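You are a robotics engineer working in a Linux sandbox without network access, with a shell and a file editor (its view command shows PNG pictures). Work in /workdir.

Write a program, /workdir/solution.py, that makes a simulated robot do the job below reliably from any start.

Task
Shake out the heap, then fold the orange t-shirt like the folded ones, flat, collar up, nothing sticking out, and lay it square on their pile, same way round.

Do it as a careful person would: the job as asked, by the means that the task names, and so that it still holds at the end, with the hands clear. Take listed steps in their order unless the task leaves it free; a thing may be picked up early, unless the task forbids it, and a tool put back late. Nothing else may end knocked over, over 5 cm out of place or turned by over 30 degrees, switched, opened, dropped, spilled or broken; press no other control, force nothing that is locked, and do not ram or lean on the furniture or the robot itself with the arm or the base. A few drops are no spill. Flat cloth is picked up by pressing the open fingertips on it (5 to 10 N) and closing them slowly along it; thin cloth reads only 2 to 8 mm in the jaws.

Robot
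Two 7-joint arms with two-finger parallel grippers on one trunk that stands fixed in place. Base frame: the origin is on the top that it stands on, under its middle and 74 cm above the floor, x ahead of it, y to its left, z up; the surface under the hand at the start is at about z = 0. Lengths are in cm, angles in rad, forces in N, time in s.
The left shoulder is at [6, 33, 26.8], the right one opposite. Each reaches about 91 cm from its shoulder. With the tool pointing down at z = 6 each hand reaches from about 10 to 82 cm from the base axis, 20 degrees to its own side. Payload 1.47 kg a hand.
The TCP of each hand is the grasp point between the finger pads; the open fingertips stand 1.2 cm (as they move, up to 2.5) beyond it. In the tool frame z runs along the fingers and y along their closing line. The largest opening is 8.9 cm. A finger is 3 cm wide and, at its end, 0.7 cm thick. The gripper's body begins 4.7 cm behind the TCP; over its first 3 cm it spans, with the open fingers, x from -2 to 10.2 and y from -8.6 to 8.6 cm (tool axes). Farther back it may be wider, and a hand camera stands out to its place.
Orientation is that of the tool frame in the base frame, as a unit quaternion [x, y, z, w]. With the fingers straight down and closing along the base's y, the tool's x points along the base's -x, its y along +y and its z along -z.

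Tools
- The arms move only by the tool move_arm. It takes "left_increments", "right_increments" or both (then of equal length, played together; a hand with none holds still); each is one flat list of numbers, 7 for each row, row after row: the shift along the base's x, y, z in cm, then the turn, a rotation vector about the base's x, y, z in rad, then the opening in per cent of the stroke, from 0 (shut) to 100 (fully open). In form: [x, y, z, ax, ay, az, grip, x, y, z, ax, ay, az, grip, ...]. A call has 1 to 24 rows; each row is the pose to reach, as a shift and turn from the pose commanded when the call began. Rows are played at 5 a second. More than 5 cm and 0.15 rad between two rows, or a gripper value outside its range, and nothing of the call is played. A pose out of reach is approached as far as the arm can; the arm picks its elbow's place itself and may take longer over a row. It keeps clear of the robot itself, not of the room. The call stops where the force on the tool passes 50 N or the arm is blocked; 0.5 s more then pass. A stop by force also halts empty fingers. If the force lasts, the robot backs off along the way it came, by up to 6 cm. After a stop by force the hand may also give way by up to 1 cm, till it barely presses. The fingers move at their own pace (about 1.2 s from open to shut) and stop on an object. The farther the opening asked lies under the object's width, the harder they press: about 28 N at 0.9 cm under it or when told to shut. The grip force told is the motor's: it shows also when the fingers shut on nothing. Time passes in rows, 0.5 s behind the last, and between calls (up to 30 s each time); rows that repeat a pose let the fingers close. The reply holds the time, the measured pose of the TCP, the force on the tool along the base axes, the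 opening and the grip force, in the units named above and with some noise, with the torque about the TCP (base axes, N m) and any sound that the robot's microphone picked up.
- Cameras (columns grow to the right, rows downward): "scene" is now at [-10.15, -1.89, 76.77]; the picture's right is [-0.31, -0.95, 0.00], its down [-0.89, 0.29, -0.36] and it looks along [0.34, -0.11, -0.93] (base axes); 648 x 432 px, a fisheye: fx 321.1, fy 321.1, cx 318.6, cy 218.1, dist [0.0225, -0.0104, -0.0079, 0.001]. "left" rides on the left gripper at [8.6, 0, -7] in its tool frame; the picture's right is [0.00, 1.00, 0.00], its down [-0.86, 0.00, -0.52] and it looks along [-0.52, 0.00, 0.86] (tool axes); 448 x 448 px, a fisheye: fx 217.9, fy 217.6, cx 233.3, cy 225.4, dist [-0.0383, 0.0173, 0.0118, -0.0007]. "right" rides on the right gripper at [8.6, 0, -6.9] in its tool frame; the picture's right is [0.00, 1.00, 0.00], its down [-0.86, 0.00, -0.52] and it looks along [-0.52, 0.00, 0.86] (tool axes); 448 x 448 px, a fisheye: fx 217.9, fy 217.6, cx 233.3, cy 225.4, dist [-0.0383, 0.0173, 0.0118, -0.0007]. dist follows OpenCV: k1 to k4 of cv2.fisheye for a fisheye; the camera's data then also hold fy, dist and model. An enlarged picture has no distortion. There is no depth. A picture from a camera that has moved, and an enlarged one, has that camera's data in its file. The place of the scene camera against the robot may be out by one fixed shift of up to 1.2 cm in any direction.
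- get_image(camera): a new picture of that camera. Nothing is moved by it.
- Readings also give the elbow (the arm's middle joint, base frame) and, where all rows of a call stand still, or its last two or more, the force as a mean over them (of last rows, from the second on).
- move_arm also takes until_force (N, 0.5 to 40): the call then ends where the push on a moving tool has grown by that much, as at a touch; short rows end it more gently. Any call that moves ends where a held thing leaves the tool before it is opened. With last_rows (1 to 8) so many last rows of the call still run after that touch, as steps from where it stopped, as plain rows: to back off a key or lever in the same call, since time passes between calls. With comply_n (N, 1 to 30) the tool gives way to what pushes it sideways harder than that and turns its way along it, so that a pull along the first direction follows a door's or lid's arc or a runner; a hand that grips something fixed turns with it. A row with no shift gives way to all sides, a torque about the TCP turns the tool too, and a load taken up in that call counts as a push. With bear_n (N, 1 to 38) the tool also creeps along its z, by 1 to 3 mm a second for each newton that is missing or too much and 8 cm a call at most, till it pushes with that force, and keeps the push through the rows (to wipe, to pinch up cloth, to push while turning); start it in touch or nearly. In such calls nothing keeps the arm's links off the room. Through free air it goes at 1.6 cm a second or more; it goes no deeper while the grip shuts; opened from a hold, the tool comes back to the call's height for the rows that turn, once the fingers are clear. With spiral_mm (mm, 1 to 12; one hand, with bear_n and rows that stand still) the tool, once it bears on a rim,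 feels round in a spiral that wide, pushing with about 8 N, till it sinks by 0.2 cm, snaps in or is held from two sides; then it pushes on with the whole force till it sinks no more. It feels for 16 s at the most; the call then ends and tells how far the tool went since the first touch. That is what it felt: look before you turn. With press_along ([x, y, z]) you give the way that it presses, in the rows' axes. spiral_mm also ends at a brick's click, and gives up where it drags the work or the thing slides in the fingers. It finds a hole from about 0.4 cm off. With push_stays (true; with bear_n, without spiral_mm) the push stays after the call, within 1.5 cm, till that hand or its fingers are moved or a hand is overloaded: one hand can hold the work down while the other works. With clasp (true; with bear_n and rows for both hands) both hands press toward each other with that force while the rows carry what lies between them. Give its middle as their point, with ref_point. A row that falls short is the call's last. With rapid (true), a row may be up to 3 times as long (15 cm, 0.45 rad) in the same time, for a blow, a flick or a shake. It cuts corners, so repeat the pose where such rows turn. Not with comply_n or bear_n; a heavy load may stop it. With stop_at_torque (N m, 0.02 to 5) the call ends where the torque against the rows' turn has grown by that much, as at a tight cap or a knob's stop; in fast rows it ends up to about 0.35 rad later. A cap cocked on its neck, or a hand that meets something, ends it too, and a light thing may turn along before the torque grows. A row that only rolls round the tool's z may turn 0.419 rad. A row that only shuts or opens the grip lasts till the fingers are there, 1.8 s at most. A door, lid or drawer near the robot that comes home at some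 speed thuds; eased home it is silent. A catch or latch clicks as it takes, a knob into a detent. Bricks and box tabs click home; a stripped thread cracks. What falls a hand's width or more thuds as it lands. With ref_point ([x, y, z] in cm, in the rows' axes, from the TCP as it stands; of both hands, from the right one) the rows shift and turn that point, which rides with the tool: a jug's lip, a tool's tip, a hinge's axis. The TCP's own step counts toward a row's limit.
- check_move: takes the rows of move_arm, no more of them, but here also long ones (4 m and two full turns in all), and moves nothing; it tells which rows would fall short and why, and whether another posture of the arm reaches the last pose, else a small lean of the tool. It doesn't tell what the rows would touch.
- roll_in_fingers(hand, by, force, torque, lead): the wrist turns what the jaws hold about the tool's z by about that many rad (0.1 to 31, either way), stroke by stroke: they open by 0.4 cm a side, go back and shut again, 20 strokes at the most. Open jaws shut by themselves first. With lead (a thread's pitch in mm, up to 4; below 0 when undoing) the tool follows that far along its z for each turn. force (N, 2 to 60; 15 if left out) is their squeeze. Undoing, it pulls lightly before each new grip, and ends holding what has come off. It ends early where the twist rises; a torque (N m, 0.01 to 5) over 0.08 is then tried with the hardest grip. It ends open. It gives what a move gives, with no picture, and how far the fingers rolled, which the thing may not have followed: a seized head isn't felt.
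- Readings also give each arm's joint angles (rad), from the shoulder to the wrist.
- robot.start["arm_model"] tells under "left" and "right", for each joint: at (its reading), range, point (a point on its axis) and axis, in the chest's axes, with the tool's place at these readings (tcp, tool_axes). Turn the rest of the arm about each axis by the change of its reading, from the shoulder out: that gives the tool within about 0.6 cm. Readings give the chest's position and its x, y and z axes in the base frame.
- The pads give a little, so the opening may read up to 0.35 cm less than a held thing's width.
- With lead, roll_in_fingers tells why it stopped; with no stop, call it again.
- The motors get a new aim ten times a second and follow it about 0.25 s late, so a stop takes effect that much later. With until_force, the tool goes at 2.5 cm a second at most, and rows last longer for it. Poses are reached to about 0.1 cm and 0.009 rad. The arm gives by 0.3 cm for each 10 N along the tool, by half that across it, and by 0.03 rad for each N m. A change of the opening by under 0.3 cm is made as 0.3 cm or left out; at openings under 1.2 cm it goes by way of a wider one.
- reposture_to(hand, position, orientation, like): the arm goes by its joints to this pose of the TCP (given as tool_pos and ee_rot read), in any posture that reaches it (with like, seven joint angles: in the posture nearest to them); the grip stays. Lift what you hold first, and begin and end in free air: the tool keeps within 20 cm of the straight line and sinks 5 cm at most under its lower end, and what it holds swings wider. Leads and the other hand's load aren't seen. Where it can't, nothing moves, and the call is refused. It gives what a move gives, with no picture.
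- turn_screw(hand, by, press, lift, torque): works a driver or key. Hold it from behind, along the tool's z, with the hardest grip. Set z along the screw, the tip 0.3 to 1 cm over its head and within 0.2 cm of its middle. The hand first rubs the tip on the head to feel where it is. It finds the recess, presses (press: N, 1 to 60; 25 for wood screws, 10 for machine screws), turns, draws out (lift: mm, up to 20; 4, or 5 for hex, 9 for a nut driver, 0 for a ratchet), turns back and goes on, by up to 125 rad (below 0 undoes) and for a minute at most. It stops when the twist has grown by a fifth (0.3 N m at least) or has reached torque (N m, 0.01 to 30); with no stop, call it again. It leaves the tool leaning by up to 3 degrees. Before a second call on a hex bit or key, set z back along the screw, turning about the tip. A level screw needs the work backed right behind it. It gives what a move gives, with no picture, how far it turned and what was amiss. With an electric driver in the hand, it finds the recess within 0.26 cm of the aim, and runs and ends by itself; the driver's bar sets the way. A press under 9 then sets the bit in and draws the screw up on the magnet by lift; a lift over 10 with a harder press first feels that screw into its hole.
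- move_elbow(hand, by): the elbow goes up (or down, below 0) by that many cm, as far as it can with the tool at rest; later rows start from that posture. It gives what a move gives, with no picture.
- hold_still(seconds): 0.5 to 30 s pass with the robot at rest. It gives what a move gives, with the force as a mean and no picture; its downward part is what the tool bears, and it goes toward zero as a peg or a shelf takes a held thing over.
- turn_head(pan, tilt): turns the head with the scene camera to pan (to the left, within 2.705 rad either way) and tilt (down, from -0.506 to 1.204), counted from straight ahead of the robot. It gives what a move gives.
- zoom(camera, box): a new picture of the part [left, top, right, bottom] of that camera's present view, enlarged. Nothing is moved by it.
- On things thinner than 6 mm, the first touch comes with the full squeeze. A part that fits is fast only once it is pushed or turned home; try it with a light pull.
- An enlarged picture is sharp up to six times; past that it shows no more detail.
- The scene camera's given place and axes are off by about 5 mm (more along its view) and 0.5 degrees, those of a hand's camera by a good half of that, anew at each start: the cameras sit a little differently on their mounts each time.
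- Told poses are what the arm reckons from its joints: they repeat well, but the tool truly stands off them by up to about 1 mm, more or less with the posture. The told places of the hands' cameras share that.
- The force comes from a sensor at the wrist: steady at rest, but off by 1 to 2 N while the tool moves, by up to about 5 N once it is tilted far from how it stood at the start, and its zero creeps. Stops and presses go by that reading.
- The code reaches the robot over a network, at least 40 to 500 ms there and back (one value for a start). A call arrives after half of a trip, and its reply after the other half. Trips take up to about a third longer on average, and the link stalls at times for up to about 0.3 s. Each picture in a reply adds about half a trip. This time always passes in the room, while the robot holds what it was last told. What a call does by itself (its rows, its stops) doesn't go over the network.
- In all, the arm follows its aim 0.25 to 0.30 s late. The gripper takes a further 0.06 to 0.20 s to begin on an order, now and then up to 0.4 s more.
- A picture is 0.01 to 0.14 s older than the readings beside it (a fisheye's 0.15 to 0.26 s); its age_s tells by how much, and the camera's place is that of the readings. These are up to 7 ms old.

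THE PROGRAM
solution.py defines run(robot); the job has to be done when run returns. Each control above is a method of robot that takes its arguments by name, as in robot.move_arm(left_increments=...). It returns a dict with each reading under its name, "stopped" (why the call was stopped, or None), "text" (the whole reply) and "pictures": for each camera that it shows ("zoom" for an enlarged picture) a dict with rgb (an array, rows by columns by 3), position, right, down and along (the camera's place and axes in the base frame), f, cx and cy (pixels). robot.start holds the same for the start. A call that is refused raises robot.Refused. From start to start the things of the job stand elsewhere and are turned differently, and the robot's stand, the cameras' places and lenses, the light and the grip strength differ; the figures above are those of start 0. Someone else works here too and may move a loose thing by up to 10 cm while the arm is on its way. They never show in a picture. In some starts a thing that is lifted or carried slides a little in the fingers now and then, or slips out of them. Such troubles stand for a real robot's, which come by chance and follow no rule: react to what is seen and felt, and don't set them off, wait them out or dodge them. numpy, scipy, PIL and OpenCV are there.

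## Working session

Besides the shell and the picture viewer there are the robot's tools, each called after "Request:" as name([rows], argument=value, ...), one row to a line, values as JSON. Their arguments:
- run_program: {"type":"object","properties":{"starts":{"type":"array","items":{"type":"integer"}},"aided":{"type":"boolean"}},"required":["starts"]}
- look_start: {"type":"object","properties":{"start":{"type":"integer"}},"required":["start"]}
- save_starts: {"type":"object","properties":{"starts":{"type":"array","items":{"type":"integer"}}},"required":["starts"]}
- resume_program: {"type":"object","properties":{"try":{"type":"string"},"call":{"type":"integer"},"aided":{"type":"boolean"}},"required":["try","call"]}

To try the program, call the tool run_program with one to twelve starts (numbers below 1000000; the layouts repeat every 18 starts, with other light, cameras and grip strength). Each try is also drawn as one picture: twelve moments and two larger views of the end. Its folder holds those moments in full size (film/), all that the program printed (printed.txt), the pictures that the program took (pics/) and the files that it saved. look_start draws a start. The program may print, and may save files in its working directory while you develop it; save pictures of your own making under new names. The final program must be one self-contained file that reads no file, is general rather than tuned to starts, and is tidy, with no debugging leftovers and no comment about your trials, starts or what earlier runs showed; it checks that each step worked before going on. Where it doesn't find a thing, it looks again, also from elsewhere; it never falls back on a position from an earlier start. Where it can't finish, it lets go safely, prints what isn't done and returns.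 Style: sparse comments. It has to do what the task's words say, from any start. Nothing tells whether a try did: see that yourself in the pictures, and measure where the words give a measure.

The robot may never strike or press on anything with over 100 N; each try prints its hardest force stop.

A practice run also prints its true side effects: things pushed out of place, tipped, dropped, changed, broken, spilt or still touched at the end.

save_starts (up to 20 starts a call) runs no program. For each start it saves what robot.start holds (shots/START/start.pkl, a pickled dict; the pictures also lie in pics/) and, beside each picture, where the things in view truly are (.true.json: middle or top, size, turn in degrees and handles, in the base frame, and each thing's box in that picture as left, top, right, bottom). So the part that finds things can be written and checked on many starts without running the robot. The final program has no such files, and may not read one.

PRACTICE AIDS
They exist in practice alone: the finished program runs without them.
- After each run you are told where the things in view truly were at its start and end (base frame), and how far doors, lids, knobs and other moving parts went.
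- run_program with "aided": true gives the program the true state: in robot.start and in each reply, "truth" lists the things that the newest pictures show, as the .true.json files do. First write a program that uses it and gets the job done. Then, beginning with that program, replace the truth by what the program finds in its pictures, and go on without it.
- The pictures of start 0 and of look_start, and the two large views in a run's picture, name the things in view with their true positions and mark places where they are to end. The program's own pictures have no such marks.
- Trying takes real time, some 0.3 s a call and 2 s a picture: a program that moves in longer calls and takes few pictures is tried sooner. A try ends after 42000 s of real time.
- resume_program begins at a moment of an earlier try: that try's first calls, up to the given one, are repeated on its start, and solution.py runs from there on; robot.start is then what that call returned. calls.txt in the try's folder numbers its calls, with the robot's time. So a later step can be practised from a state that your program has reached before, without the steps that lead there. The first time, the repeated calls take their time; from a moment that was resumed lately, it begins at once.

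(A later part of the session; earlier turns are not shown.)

View /workdir/pics/m.png

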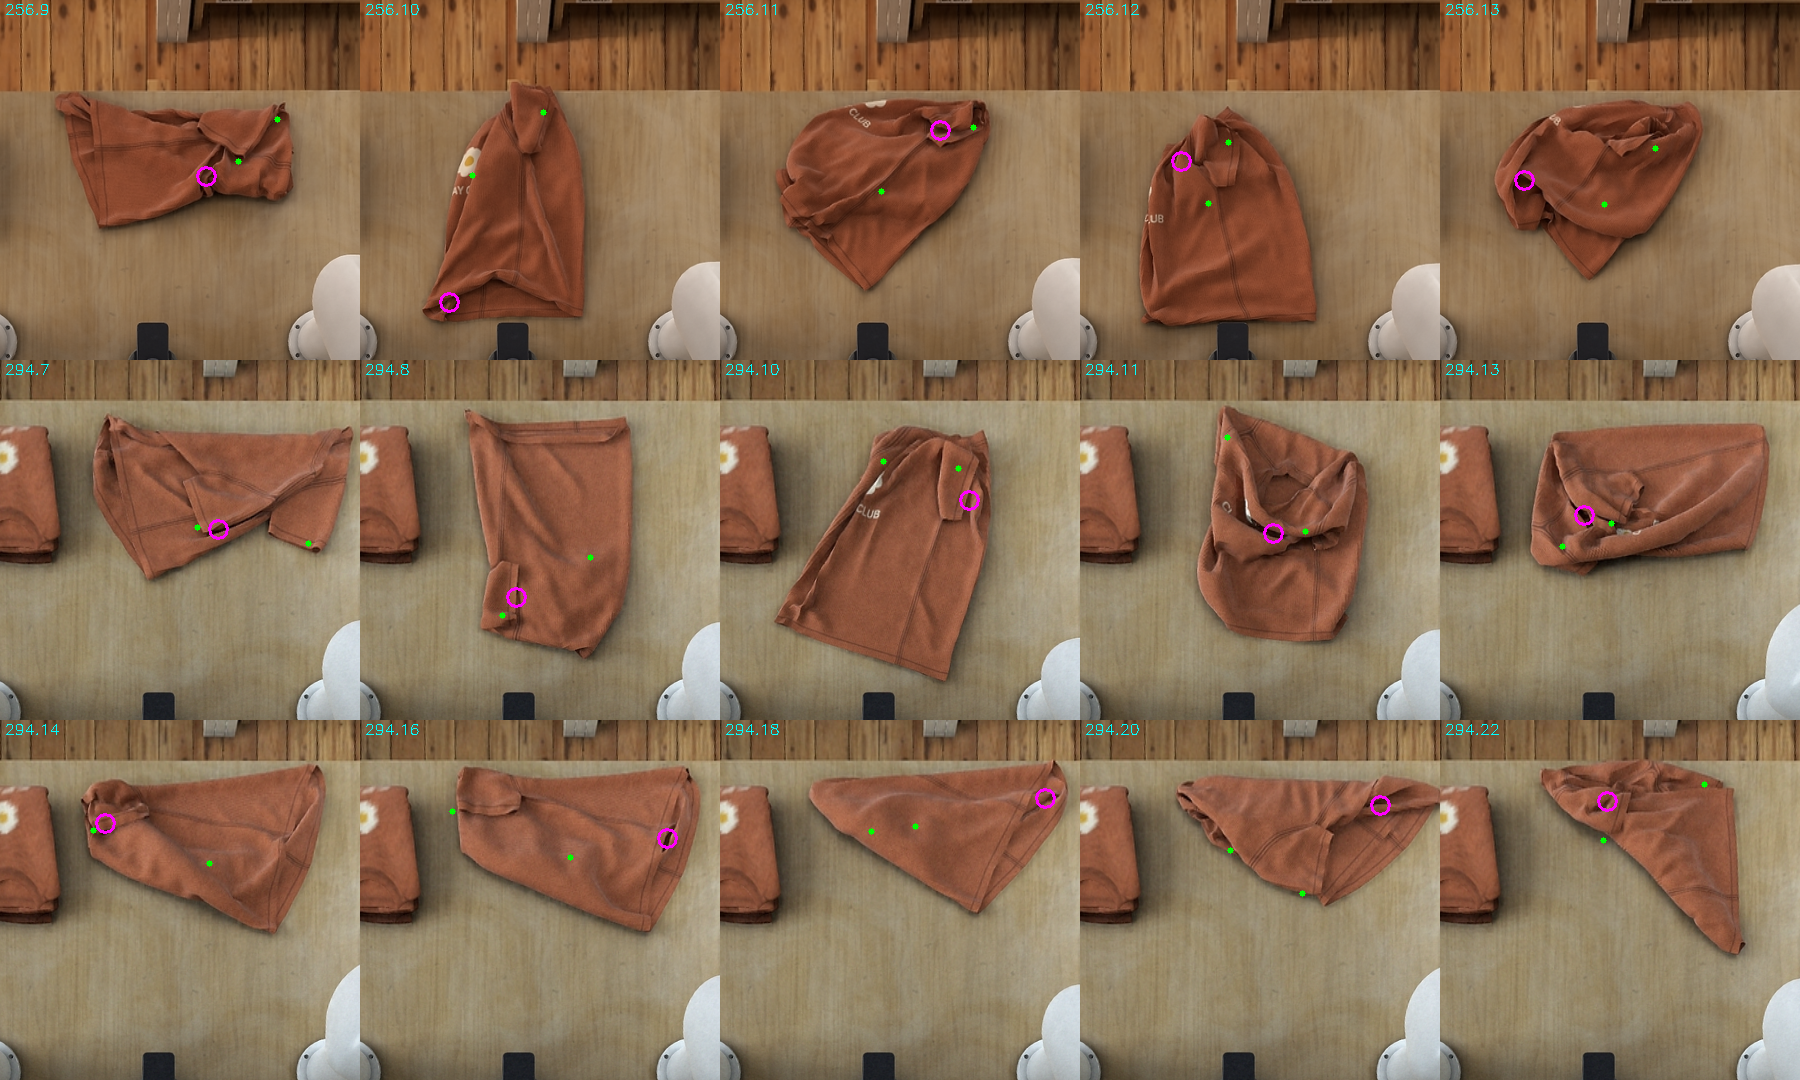

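```bash
cd /workdir; wc -l dev/*.py; cat dev/work.py
```

```text
   261 dev/base.py
   262 dev/base_old.py
   271 dev/base_r11.py
   261 dev/base_r12.py
   261 dev/base_r13.py
    12 dev/carry.py
    70 dev/dry.py
   190 dev/exp1.py
    37 dev/exp2.py
    40 dev/exp3.py
    74 dev/exp4.py
    54 dev/fake.py
    37 dev/fake2.py
    23 dev/fake3.py
    27 dev/fin.py
    27 dev/fin2.py
    11 dev/last.py
    25 dev/lays.py
    79 dev/log.py
    20 dev/pack.py
    35 dev/pin2.py
    35 dev/pin3.py
    30 dev/pin4.py
    34 dev/pinches.py
    15 dev/probe.py
    35 dev/replay.py
   166 dev/shape.py
   109 dev/shape_r11.py
   153 dev/shape_r12.py
   153 dev/shape_r13.py
   159 dev/shape_r15.py
   166 dev/shape_r18.py
    23 dev/sheet.py
  1077 dev/solution_prev.py
   914 dev/solution_r11.py
  1004 dev/solution_r12.py
  1025 dev/solution_r13.py
    20 dev/t1.py
    16 dev/t10.py
    21 dev/t11.py
    23 dev/t12.py
    15 dev/t13.py
    25 dev/t14.py
    18 dev/t15.py
    19 dev/t16.py
    22 dev/t17.py
    23 dev/t2.py
    30 dev/t3.py
    24 dev/t4.py
    17 dev/t5.py
    13 dev/t6.py
    12 dev/t7.py
    34 dev/t8.py
    12 dev/t9.py
   535 dev/work.py
   127 dev/work_old.py
   420 dev/work_r11.py
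   469 dev/work_r12.py
   489 dev/work_r13.py
   520 dev/work_r14.py
   526 dev/work_r15.py
   535 dev/work_r18.py
    11 dev/z.py
 11151 total


class Retry(Exception):
    """A step went wrong: let go, look again and carry on from what is seen."""


class Job:
    def __init__(self, robot):
        self.robot, self.arms = robot, Arms(robot)
        self.shift, self.pile, self.pans = np.zeros(2), None, [0, 0.25, -0.25, 0.5, 0]
        self.frame, self.folded, self.laid = None, (), False
        self.held, self.hold, self.shakes, self.swaps, self.trust = [], None, 0, 0, False
        self.rest = {}

    # Seeing

    def zoom(self, points):
        uv = project(self.scene, np.c_[points - self.shift, np.zeros(len(points))])
        box = [*np.maximum(uv.min(0), 0), *np.minimum(uv.max(0), self.scene["rgb"].shape[1::-1])]
        pic = self.robot.zoom(camera="scene", box=[int(v) for v in box])["pictures"]["zoom"]
        return {**pic, "position": pic["position"] + vec(self.shift, 0)}

    def overview(self):
        return self.zoom(np.array([(5, 35), (5, -45), (self.far + 2, self.left - 8), (self.far + 2, self.right), (30, self.right), (25, self.left - 8)]))

    def hand_picture(self, h):
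        """A hand camera's picture with the fingers blacked out."""
        pic = self.robot.get_image(camera=h)["pictures"][h]
        v, u = np.mgrid[:pic["rgb"].shape[0], :pic["rgb"].shape[1]]
        du, dv = (u - pic["cx"]) / pic["f"], (v - pic["cy"]) / pic["f"]
        clear = (dv < 0.05 + np.clip(np.abs(du) - 0.45, 0, 0.25)) & (np.hypot(du, dv) < 0.98)
        return {**pic, "rgb": pic["rgb"] * clear[..., None]}

    def from_above(self, points):
        pics = []
        for p in points:
            self.arms.fast({"left": [(vec(p - [5, 0], 29), PI, None, PLUMB)]}, hold=2)
            pics.append(self.hand_picture("left"))
        self.park(["left"], 0)
        return pics

    def set_table(self):
        self.inset, self.far, self.left, self.right = find_table(top_view({**self.scene, "position": self.scene["position"] + vec(self.shift, 0)}, 0))

    def survey(self):
        """Turns the head to a view not tried yet and finds the table and the pile in it."""
        while self.pans:
            self.robot.turn_head(pan=self.pans.pop(0), tilt=1.1)
            self.scene = self.robot.get_image(camera="scene")["pictures"]["scene"]
            self.set_table()
            if self.find_pile():
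                return True
        return False

    def find_pile(self):
        """Measures the pile with the left hand's camera and sets the scene camera right by its print."""
        scene = self.overview()
        view = View(scene, 3, self.inset)
        boxy = lambda m: area(m) / np.prod(cv2.minAreaRect(outline(m).astype(np.float32))[1])
        fits = boxy if self.pile is None else lambda m: -np.linalg.norm(centre(m) - self.pile.o)
        found = [m for m in blobs(view.cloth, 300) if area(m) < 750 and boxy(m) > 0.8 and view.daisy(m) is not None]
        if not found:
            return False
        p = centre(max(found, key=fits))
        pics = self.from_above([p - [0, 6], p + [0, 6]])
        piece = lambda pic, z: View(pic, z, self.inset).piece(p)
        spots = [piece(pic, z)[1] for z in (2, 6) for pic in pics]
        if any(spot is None for spot in spots):
            return False
        low, high = (spots[0] - spots[1])[1], (spots[2] - spots[3])[1]
        share = low / (low - high)
        height, spot = 2 + 4 * share, spots[0] + (spots[2] - spots[0]) * share
        pile = Packet(np.logical_and(*(piece(pic, height - 1)[0] for pic in pics)), spot)
        if self.pile and np.abs(np.r_[pile.size - self.pile.size, height - self.height]).max() > 1.5:
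            return False
        self.pile, self.height, self.half = pile, height, pile.size[0] / 2 + P.get("wider", 0.2)
        error = spot - piece(scene, self.height)[1]
        self.shift = self.shift + error
        self.set_table()
        self.pile_mask = piece({**scene, "position": scene["position"] + vec(error, 0)}, 0.4)[0]
        log("pile", self.pile.o, np.degrees(self.pile.turn) + 90, self.pile.size, self.height, "shift", self.shift, "table", self.far, self.left, self.right)  #dev
        return True

    def look(self):
        """Finds the shirt on the table; measures the pile anew if that has been moved."""
        self.view = view = View(pic := self.overview(), 0.4, self.inset)
        bare = self.pile_mask & view.seen & ~view.cloth & ~morph(view.robot, cv2.MORPH_DILATE, 2)
        if area(morph(bare, cv2.MORPH_OPEN, 0.4)) > 10 and self.find_pile():
            self.view = view = View(pic := self.overview(), 0.4, self.inset)
        pile, self.by_pile = (morph(self.pile_mask, cv2.MORPH_DILATE, cm) for cm in (1.5, 3.2))
        self.blind = morph(~view.seen | pile, cv2.MORPH_DILATE, 0.8) | view.robot
        found = blobs(morph(view.cloth & ~pile, cv2.MORPH_OPEN, 0.6), 130)
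        self.mask = found[0] if found else None
        dev_look(self, pic)  #dev

    def register(self, points):
        """Where the hands' cameras see the cloth round their points, against the last look."""
        n, m, cloth = 14 * PPC, 4 * PPC, self.view.cloth
        edge = cv2.GaussianBlur(morph(cloth, cv2.MORPH_GRADIENT, 1).astype(np.float32), (0, 0), PPC) + 0.1
        shifts = (m - np.stack(np.mgrid[:2 * m + 1, :2 * m + 1], -1)) / PPC
        scores = {}
        for h, p in points.items():
            near = View(self.hand_picture(h), 0.4, self.inset, 1.0)
            w = np.exp(-((GRID - p) ** 2).sum(-1) / 72) * edge * ~self.blind
            c, r = np.round(to_px(p)).astype(int) + n + m
            cut = lambda a, k: np.pad(a.astype(np.float32), n + m)[r - k:r + k + 1, c - k:c + k + 1]
            agree = cv2.matchTemplate(cut((2.0 * near.cloth - 1) * near.seen, n + m), cut((2.0 * cloth - 1) * w, n), cv2.TM_CCORR)
            scores[h] = agree / (cv2.matchTemplate(cut(near.seen, n + m), cut(w, n), cv2.TM_CCORR) + 1e-3)
        best = lambda score, about, pull: shifts.reshape(-1, 2)[np.argmax(score - pull * ((shifts - about) ** 2).sum(-1))]
        both = np.mean(list(scores.values()), 0)
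        common = best(both, 0, 0.012)
        log("register", common, round(float(both.max()), 2), {h: (best(s, common, 0.04), round(float(s.max()), 2)) for h, s in scores.items()})  #dev
        self.trust = not self.trust and (both.max() < 0.65 or np.linalg.norm(common) > 2.6)
        if self.trust:
            raise Retry("the shirt is not where it was seen")
        return {h: best(score, common, 0.04) for h, score in scores.items()}

    # Hands

    def park_pose(self, h):
        return np.array([29, 46 * SIDE[h], 28.0]), PI * SIDE[h]

    def gate(self, points):
        """Way points that keep the hands off their arms' bases without bringing them together."""
        out = 21 - min(p[0] for p in points.values())
        return {h: [np.array([p[0] + out * (p[0] < 45), p[1], max(p[2], 14)])] * int(out > 3) for h, p in points.items()}

    def park(self, hands=HANDS, lift=10):
        A = self.arms
        up = {h: np.minimum(A.pos(h) - A.rot(h).apply(UP * lift * (A.pos(h)[2] < 25)), (57, 99, 99)) for h in hands}
        home = lambda h: [(*self.park_pose(h), 50, PLUMB)]
        if not A.fast({h: [(p,) for p in [up[h]] * 2 * (lift > 0) + via] + home(h) for h, via in self.gate(up).items()}):
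            A.go({h: [(np.minimum(A.pos(h) + (4, 12 * SIDE[h], 4), (57, 99, 99)),)] for h in hands})
            A.fast({h: home(h) for h in hands})
        for h in hands:
            if np.abs(self.rest[h] - A.r[h + "_joint angles"]).max() > 0.6 or np.linalg.norm(A.pos(h) - self.park_pose(h)[0]) > 2:
                self.reset_arm(h)

    def reset_arm(self, h):
        self.arms.reposture(h, *self.park_pose(h))
        self.rest[h] = np.array(self.arms.r[h + "_joint angles"])

    def move(self, ways, **kw):
        """A move with cloth in the hands. A way point out of reach is left out."""
        A = self.arms
        while not A.go(ways, **kw) and "until_force" not in kw:
            k = np.argmin(sum(np.linalg.norm([point[0] - A.pos(h) for point in way], axis=1) for h, way in ways.items()))
            ways = {h: way[k + 1:] for h, way in ways.items()}
            if A.r["stopped"] or not all(ways.values()):
                raise Retry("a move was cut short")
        if not all(A.holds(h) for h in ways):
            raise Retry("the cloth slipped out")

    def pinch(self, grasps, grip, z=0.0):
        """grasps: hand -> (point, yaw, lean). Takes the cloth there and gives the fingertips' places."""
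        A = self.arms
        above = {h: vec(p, z + 12) for h, (p, _, _) in grasps.items()}
        via = self.gate(above)
        if not A.fast({h: [(q, yaw, grip, lean) for q in via[h] + [above[h]]] for h, (_, yaw, lean) in grasps.items()}, hold=1):
            raise Retry("a hand did not get there")
        d = dict.fromkeys(grasps, 0) if z else self.register({h: g[0] for h, g in grasps.items()})
        if not A.go({h: [(vec(p + d[h], z + touch_height(grip, lean) + 0.4),)] for h, (p, _, lean) in grasps.items()}, step=3):
            raise Retry("a hand did not get down")
        A.go({h: [(None,)] * (3 + int(2 * z)) + [(None, None, 0)] for h in grasps}, bear_n=7)
        if not all(A.holds(h) for h in grasps):
            raise Retry("the fingers missed the cloth")
        if any(A.r[h + "_opening"] > 2.2 for h in grasps):
            A.go({h: [(None, None, grip)] for h in grasps})
            raise Retry("the fingers caught more than the shirt")
        return {h: A.pos(h) for h in grasps}

    def grasp(self, h, p, closing, like=PI, also=(), twist=0.0):
        """Point, yaw and lean of a pinch. The jaws twist off the closing direction where that spares lean."""
        A, points, tries = self.arms, [vec(q, z) for q in (p, *also) for z in (0, 12)], []
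        for t in twist * np.linspace(-1, 1, 5):
            line = heading(angle(closing) + t)
            lean = A.lean_for(h, points, line)
            cost = np.linalg.norm(lean) + 0.35 * abs(t) - 0.2 * min(0, *(A.slack(h, q, lean) for q in points))
            tries.append((cost, (p, A.yaw_for(h, p, line, like), lean)))
        return min(tries, key=lambda option: option[0])[1]

    def let_go(self, ways, steps):
        """Opens the hands along their ways, so that each held edge falls flat. steps: (along, up, grip)."""
        A = self.arms
        A.go({h: [(A.pos(h) + vec(way * d, z), None, grip) for d, z, grip in steps] for h, way in ways.items()}, step=2.1)
        self.park(list(ways))

    def share(self, p, q):
        """Which hand takes which point, so that the arms keep apart, and how well."""
        def room(points):
            l, r = (np.linspace(self.arms.chain[h].point[0, :2], points[h], 12) for h in HANDS)
            stretch = max(np.linalg.norm(line[-1] - line[0]) for line in (l, r))
            return np.linalg.norm(l[:, None] - r, axis=-1).min() - 3 * max(stretch - 74, 0)
        points = max(({"left": p, "right": q}, {"left": q, "right": p}), key=room)
        return points, room(points)

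    def off_arms(self, p):
        return np.min([np.linalg.norm(p - chain.point[0, :2], axis=-1) for chain in self.arms.chain.values()], 0)

    def on_table(self, p, way, margin=1.2):
        """The first point from p along a way that lies this far inside the table's edge."""
        return next((q for q in p + np.outer(np.arange(0, 12, 0.25), way) if sample(self.inset, q) > margin), p)

    # Folding

    def turn_over(self, at, arcs, way, release, pull=0.0):
        """Carries a held edge over a fold line. arcs: hand -> (distance to that line, rise, final height)."""
        A, ways = self.arms, {h: [] for h in at}
        if pull > 0:
            at = {h: p - vec(way * pull, 0) for h, p in at.items()}
            ways = {h: [(p + UP,)] for h, p in at.items()}
        for t in np.linspace(0, 1, 7)[1:]:
            s = 0.3 * (1 - np.cos(PI * t)) + 0.4 * t
            for h, (reach, rise, z) in arcs.items():
                ways[h].append((at[h] + vec(way * 2 * reach * s, z * t + rise * np.sin(PI * t)),))
        try:
            self.move(ways, step=3 + max(arcs.values())[0] / 20, hold=1)
        except Retry:
            over = all((A.pos(h) - at[h])[:2] @ way > arcs[h][0] for h in at)
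            A.go({h: [ways[h][-1] if over else (at[h] + UP,)] for h in at})
            self.let_go(dict.fromkeys(at, way if over else -way), release)
            raise
        self.let_go(dict.fromkeys(at, way), release)

    def extent(self, f, s, b, most):
        """How far out to one side the cloth reaches at b."""
        a = np.arange(14, most + 0.1, 0.1)
        return a[sample((self.mask | self.blind) & ~self.by_pile, f.at(s * a, b))].max(initial=14)

    def fold_side(self, f, s):
        grip, depth, way = 55, 3.0, -s * f.u
        gap = grip * STROKE
        free = lambda p: sample(self.inset, p) > 2.2 and p[0] > P.get("near_x", 15.5) and self.off_arms(p) > 19.5
        low = next((b for b in np.arange(4 + f.hem, 14, 0.25) if free(f.at(s * SIDE_SEAM, b))), 14)
        high = np.interp(self.extent(f, s, 35, CUFF[0]), (22, 25), (P.get("high", 38.5), CUFF[1]))  # a tucked sleeve is held near the shoulder
        edges = (high, CUFF[0]), (low, SIDE_SEAM + 1)
        at_cuff, at_hem = (f.at(s * (self.extent(f, s, b, most) - depth + gap / 2), b) for b, most in edges)
        own = "left" if way[1] < 0 else "right"
        points = {own: at_cuff, OTHER[own]: at_hem}
        reach = {h: s * f.of(p)[0] - gap / 2 - self.half for h, p in points.items()}
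        arcs = {h: (reach[h], max(0.7 * reach[h], 4.2), P.get("side_z", 1.3) + 0.7 * (p is at_cuff) * len(self.folded)) for h, p in points.items()}
        pull = 0 if self.folded or f.v[0] > 0 else np.clip(f.at(0, 42)[1] * np.sign(way[1]) - 1, 0, 6)
< truncated lines 308-375 >
... for h in HANDS if self.arms.holds(h)])
        pic = self.zoom(np.array([(x - 5, y + 25), (x - 5, y - 25), (x + 80, y)]))
        found = blobs(View(pic, 0, self.inset).cloth & ~morph(self.pile_mask, cv2.MORPH_DILATE, 2), 8)
        cx, _, cz = pic["position"]
        nearest = GRID[found[0]][:, 0].min() if found else self.far
        drop = top - cz * (1 - (x - cx) / (nearest - cx))
        ys, zs = np.meshgrid(np.arange(-9, 9, 0.2) + y, top - below + np.arange(-9, 7, 0.2))
        uv = project(pic, np.dstack([np.full_like(ys, x), ys, zs])).astype(np.float32)
        red = chroma(cv2.remap(pic["rgb"], uv[..., 0], uv[..., 1], cv2.INTER_LINEAR))[0]
        pale = (red < np.median(red) - 0.3).mean()
        log("hanging", round(drop, 1), "pale", round(pale, 3))  #dev
        return float(np.clip(drop, 18, top - 3)), pale > 0.025

    def shake_one(self, p, out, z=0.0):
        """Hangs the shirt from one hand, shakes it and draws it out along the table."""
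        A = self.arms
        h = "right" if 18 < np.linalg.norm(p - A.chain["right"].point[0, :2]) < 68 else "left"
        at = self.pinch({h: self.grasp(h, p, out)}, 60, z)[h]
        x, y, top = min(38, self.far - 20), min(self.pile.o[1] - 26, 10), 62
        az = A.azimuth(h, (x, y))
        lean = vec(-perp(heading(az)) * 0.9, 0)
        self.move({h: [(at + UP * (14 + 3 * z),), ((x, y, top), az + SIDE[h] * PI, None, lean)]}, step=9, turn=0.3, rapid=True)
        self.move({h: [((x, y, top + dz),) for dz in SHAKE]}, step=13, rapid=True, hold=1)
        drop, _ = self.hanging(x, top)
        run = min(drop + 8, 52 if h == "right" else y + 20)
        steps = [(0, drop + 2, 0.7), (8, drop - 3, 0.6), (run, 2, 0)]
        self.move({h: [((x, y - s, z), None, None, lean * k) for s, z, k in steps]}, step=7, turn=0.3, rapid=True)
        self.held = [A.pos(h)[:2]]
        self.let_go({h: np.array([0, -1])}, wipe(3))

    def landing(self, collar_far, hem_least, room):
        """The frame in which the shirt is to lie, on the table and clear of the pile."""
        edge = self.pile.at(-self.pile.size[0] / 2 * np.sign(self.pile.u[1]), np.array([-0.5, 0.5]) * self.pile.size[1])
        if collar_far:
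            frames = [Frame((np.clip(self.far - LENGTH - 1, 9, 16), 0.5 + 12 * t), -t) for t in np.arange(0, 0.41, 0.02)]
            return next((f for f in frames if f.at(-CUFF[0] - 1.5, 40)[1] < edge[:, 1].max() - 2), frames[-1])
        room = max(room, 24 if edge[:, 0].min() > 34 else 30)
        return Frame((np.clip(self.far - 1, hem_least, 62), min(-3, edge[:, 1].min() - room)), PI)

    def shake_two(self, ends, hold):
        """Stretches the shirt between two points, shakes it and lays it out; by the hem or the shoulders, face down."""
        A, x, top = self.arms, 34, 55
        points, _ = self.share(*(p for p, _ in ends))
        out = {h: next(o for q, o in ends if q is p) for h, p in points.items()}
        turn = wrap(PI / 2 - angle(points["left"] - points["right"]))
        grasps = {h: self.grasp(h, p, out[h], PI - (0.9 + SIDE[h] * (A.azimuth(h, p) + turn)) / 2, twist=0.4) for h, p in points.items()}
        at = self.pinch(grasps, 55)
        span = np.linalg.norm(at["left"] - at["right"]) / 2 - 1
        f = Frame((x, self.landing(False, 0, 0).o[1]), PI)

        def pose(h, f, b, z, tilt):
            away = 1 if f.v[0] < 0 else -1
            p = vec(f.at(away * SIDE[h] * span, b), z)
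            lean = A.lean_for(h, [p, p + vec(-3 * f.v, 2)], f.u if z > 10 else f.v, vec(f.u * tilt, 0))
            return p, grasps[h][1] + turn + angle(-away * f.v), None, lean

        self.move({h: [(at[h] + UP * 10,), pose(h, f, 0, top, -0.4)] for h in HANDS}, step=9, turn=0.3, rapid=True)
        self.move({h: [(A.pos(h) + [0, SIDE[h] * (31 - span), 0],)] for h in HANDS}, step=1.3, until_force=2.5)
        span = (A.pos("left") - A.pos("right"))[1] / 2 - 0.3
        self.move({h: [(pose(h, f, 0, top, -0.4)[0] + UP * dz,) for dz in SHAKE] for h in HANDS}, step=13, turn=0.3, rapid=True, hold=2)
        by_hem = hold == "hem"
        line, length = (4, 47.8) if by_hem else (43, 45)
        drop, toward = self.hanging(x, top, 29.6 if by_hem else 12.9)
        log("span", round(2 * span, 1), hold)  #dev
        toward = P.pop("toward", toward)  #dev
        if hold and drop > length - 6 and span < SIDE_SEAM + 0.5:
            goal, self.hold = self.landing(toward == by_hem, 59.3 if by_hem else 56, span + 9), hold
            f = Frame(goal.at(0, line), goal.turn + PI * (not by_hem))
            start, drop, tilt = length + 1 if toward else min(length + 1, f.o[0] - 8), length, 0.2 * (not toward)
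        else:
            near = np.clip(56 - drop, 11, 22)
            f = Frame((min(self.far - 8, near + 11 + drop), self.landing(False, 0, span + 9).o[1]), PI)
            start, tilt = f.o[0] - near, 0.2
        steps = [(start, drop + 4, 0.4), (start - 5, drop - 2.5, 0.4), (4, 4.5, tilt), (0, P.get("lay_z", 0.7), tilt)]
        self.move({h: [pose(h, f, *step) for step in steps] for h in HANDS}, step=5.5, turn=0.3, rapid=True, hold=1)
        self.held = [A.pos(h)[:2] for h in HANDS]
        jaws = {h: heading(A.yaw[h] + PI / 2) for h in HANDS}
        self.let_go({h: d * np.sign(d @ ((0, 0.7 * SIDE[h]) - f.v)) for h, d in jaws.items()}, wipe(4.5))

    def inside(self, p, out, depth):
        """A grasp at an edge that faces `out`."""
        return self.on_table(p - unit(out) * depth, -unit(out)), unit(out)

    def other_end(self, f, edge):
        """The hold by the shoulders after one by the hem, else by the hem."""
        hold, (a, b), (out_a, out_b) = ("shoulders", P.get("shoulder", (14.5, 47)), (0.45, 0.89)) if self.hold == "hem" else ("hem", (SIDE_SEAM, f.hem - 1), (0, -1))
        ab, ends = f.of(edge), []
        for s in (-1, 1):
            i = (np.linalg.norm(ab - (s * a, b), axis=1) + 5 * np.maximum((15 if hold == "hem" else 13.3) - s * ab[:, 0], 0)).argmin()
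            ends.append(self.inside(edge[i] - f.u * s * 2 * (hold == "hem"), f.u * s * out_a + f.v * out_b, 0.5))
        return [(300, hold, ends)] * int(np.linalg.norm(ends[0][0] - ends[1][0]) > 25)

    def shake_out(self, f=None):
        """Takes the shirt by its hem if that shows, by its shoulders next, else by the corners that promise to open it most."""
        edge = outline(self.mask)
        rim = Rim(self.mask, self.zoom(np.array([edge.min(0) - 2, edge.max(0) + 2, edge[edge[:, 0].argmin()]])))
        at, mid = rim.edge, centre(self.mask)
        free = (self.off_arms(at) > 16) & ~sample(self.by_pile, at) & (at[:, 0] + 1.3 * np.maximum(np.abs(at[:, 1]) - 3, 0) > 10) & (at[:, 0] > 5)
        corners = [i for i in rim.corners if free[i]] or list(rim.corners)
        fresh = lambda i: all(np.linalg.norm(at[i] - q) > 12 for q in self.held)
        open_ = f is not None and area(self.mask) > 1400 and f.off < 0.22 and f.over < 15 and abs(f.warp[1]) < 0.2
        pairs = self.other_end(f, at[free]) if open_ and self.swaps < 4 else []
        self.swaps = (self.swaps + 1) * len(pairs)
        for i, j in combinations(corners, 2):
            d, along = np.linalg.norm(at[i] - at[j]), unit(at[j] - at[i])
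            hem = rim.hem(i, j) * (fresh(i) or fresh(j))
            if d < (26 if hem else 28) or self.share(at[i], at[j])[1] < 15:
                continue
            score = min(d, 45) + sum(24 * fresh(c) + 10 * rim.sharp[c] + 12 * rim.on_hem(c) for c in (i, j)) + 150 * hem
            side = perp(along) * np.sign(perp(along) @ (at[i] - mid))
            ends = [self.inside(at[c] + along * s * min(d / 2 - 13, 2), side, 0.4) if hem else self.inside(at[c], rim.out[c], 1.2) for c, s in ((i, 1), (j, -1))]
            pairs.append((min(score, 299), "hem" if hem else None, ends))
        dev_pairs(self, rim, corners, pairs)  #dev
        self.frame, self.folded, self.hold = None, (), None
        if pairs and area(self.mask) > (450 if self.held else 700):
            _, hold, ends = max(pairs, key=lambda pair: pair[0])
            self.held = [p for p, _ in ends]
            self.shake_two(ends, hold)
        else:
            i = max(corners, key=lambda c: np.linalg.norm(at[c] - mid) + 3 * rim.sharp[c] + 10 * fresh(c) + 0.3 * max(rim.run(c, 60), rim.run(c, -60)) - 0.3 * at[c, 0])
            self.held = [at[i]]
            self.shake_one(*self.inside(at[i], rim.out[i], 1.6))
        self.shakes += 1

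    # What to do next

    def fit(self, folded):
        """The likeliest pose of the shirt with these sides folded in."""
        edge, fits = outline(self.mask), []
        guess = self.frame.hem if folded else 2 * (self.shakes > 0)
        for hem in range(5):  # a laid hem may be rolled in
            model = np.c_[np.clip(SHIRT[:, 0], -self.half if -1 in folded else -99, self.half if 1 in folded else 99), np.maximum(SHIRT[:, 1], hem)]
            mid = Frame((10, 0), 0).of(centre(paint(Frame((10, 0), 0).at(*model.T))))
            turns = [self.frame.turn] if folded else (-0.4, 0, 0.4, PI - 0.4, PI, PI + 0.4)
            for start in [Frame(centre(self.mask) - Frame((0, 0), t).at(*mid), t) for t in turns] + [self.frame] * bool(folded):
                f = Pose(start, model, edge, self.blind)
                f.over = area(self.mask & ~morph(paint(f.points), cv2.MORPH_DILATE, 1.5))
                fits.append(f)
        return min(fits, key=lambda f: f.miss + 0.05 * abs(f.hem - guess) + f.over / 100)

    def flat(self, f, folded):
        """Whether the shirt lies smooth and face down in this pose, where it can be folded."""
        sleeve = min([self.extent(f, s, 35, CUFF[0]) for s in (-1, 1) if s not in folded], default=CUFF[0]) - SIDE_SEAM * f.warp[0]
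        torso = paint(f.points) & (np.abs(f.of(GRID)[..., 0]) < SIDE_SEAM - 1) & ~self.blind
        bare = 1 - self.mask[torso].mean()
        ease = 1 if folded or not self.shakes else np.clip((self.shakes - 4) / 5, 0, 1)
        log("match", folded, f.o.round(1), round(f.turn, 2), "hem", f.hem, "off", round(f.off, 2), "over", f.over, "sleeve", round(sleeve, 1), "bare", round(bare, 3), "ease", ease, "warp", f.warp.round(2))  #dev
        handy = abs(f.v[1]) < 0.55 and sample(self.inset, f.at(0, np.array([6.5, LENGTH - 6]))).min() > 0
        whole = f.off < 0.06 + 0.12 * ease and f.over < 40
        spread = sleeve > 2.7 - 0.7 * ease and bare < 0.025 + 0.02 * ease and f.warp[0] > 0.935 - 0.025 * ease and abs(f.warp[1]) < 0.06 + 0.03 * ease
        return handy and whole and (folded or spread) and self.view.daisy(self.mask) is None

    def neat(self, k):
        log("packet", k.o.round(1), round(k.turn, 2), k.size.round(1), "bulge", round(k.bulge, 1), "dent", round(k.dent, 1), "spot", k.spot.round(1), "D", round(k.spot[1] + k.size[1] / 2, 1))  #dev
        overhang = 5 * (sample(self.inset, k.at(0, -k.size[1] / 2)) < 1.5)
        width, length = k.size - (2 * self.half, LENGTH / 2 - 0.7)
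        square = abs(width) < 2.1 and -3 - overhang < length < 2.8 and max(k.bulge, k.dent) < 2.3
        return square and abs(k.spot[0]) < 1.9 and k.size[1] / 2 + k.spot[1] < COLLAR_TO_DAISY + 2.4

    def check_pile(self):
        """Whether the shirt lies square on the pile, with nothing sticking out."""
        mask, spot = View(self.from_above([self.pile.o])[0], self.height + 2, self.inset).piece(self.pile.o)
        if spot is None:
            return False
        top = Packet(mask, spot)
        offset, turn = self.pile.of(top.o), wrap(top.turn - self.pile.turn)
        beyond = np.abs(offset) + np.abs(top.size - self.pile.size) / 2
        log("on pile", offset.round(1), round(turn, 2), "beyond", beyond.round(1))  #dev
        self.neat(top)  #dev
        return beyond.max() < 2.3 and abs(turn) < 0.12 and top.bulge < 1.7 and abs(top.spot[0]) < 1.8 and 1.5 < top.spot[1] < 6.5

    def step(self, afresh=False):
        """Does the next step for the shirt as it lies now. Tells whether the job is done."""
        laid, self.laid = self.laid, False
        if laid and self.check_pile():
            return True
        self.look()
        if self.mask is None or laid and area(self.mask) < 300:
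            return self.search(laid)
        if afresh:
            return self.shake_out()
        spot = self.view.daisy(self.mask)
        if len(self.folded) == 2 and spot is not None and self.neat(k := Packet(self.mask, spot)):
            near = k.at(0, -k.size[1] / 2)
            handy = abs(wrap(self.pile.turn - k.turn)) < 0.45 and 22 < near[0] < 46 and -16 < near[1] < 8
            return self.carry(k) if handy else self.tow(k)
        for folded in dict.fromkeys((self.folded, self.folded[:-1])):
            if self.flat(f := self.fit(folded), folded):
                if not folded and P.get("force") and P["force"].pop(0):  #dev
                    break  #dev
                self.frame, self.folded, self.held, self.hold, self.shakes = f, folded, [], None, min(self.shakes, 1)
                if len(folded) == 2:
                    return self.fold_half(f)
                return self.fold_side(f, -folded[0] if folded else 1 if f.u[1] * (f.at(0, 42)[1] - 0.5) < 0 else -1)
        self.shake_out(None if folded else f)

    def search(self, laid):
        """No shirt shows on the table: lifts it off the pile if it lies there, else looks from elsewhere."""
        mask, spot = View(self.from_above([self.pile.o])[0], self.height, self.inset).piece(self.pile.o)
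        if mask is not None and (laid or spot is None or area(mask) > 1.15 * self.pile.size.prod() or np.linalg.norm(self.pile.of(spot) - self.pile.spot) > 1.5):
            self.frame, self.folded, self.hold = None, (), None
            return self.shake_one(centre(mask) if spot is None else spot, self.pile.v, self.height + 1.5)
        if not self.survey():
            raise LookupError("the shirt is nowhere to be seen")

    def withdraw(self, hands):
        """Opens the hands, moves them up and away from each other and parks them."""
        A = self.arms
        apart = A.pos("left") - A.pos("right")
        away = unit(vec(apart, 0)) * np.clip(30 - np.linalg.norm(apart), 0, 16) / len(hands)
        up = {h: A.pos(h) + UP * 10 * (A.pos(h)[2] < 25) for h in hands}
        A.go({h: [(None, None, 50), (up[h] + SIDE[h] * away / 3,), (up[h] + SIDE[h] * away,)] for h in hands})
        self.park(hands, 0)

    def recover(self):
        """Lays down on the table whatever the hands still hold, and clears the view."""
        A = self.arms
        high = [h for h in HANDS if A.holds(h) and A.pos(h)[2] > 4.5]
        if len(high) < 2:
            self.withdraw([h for h in HANDS if h not in high])
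        if high:
            mid = np.mean([A.pos(h) for h in high], 0)
            over = np.array([np.clip(mid[0], 30, self.far - 18), np.clip(mid[1], -25, self.pile.o[1] - 38), max(mid[2], 28)]) - mid
            A.go({h: [(A.pos(h) + over * UP,), (A.pos(h) + over,)] for h in high})
            A.go({h: [(vec(A.pos(h) + [8, 0, 0], 4), None, None, PLUMB)] for h in high})
            self.withdraw(high)
```

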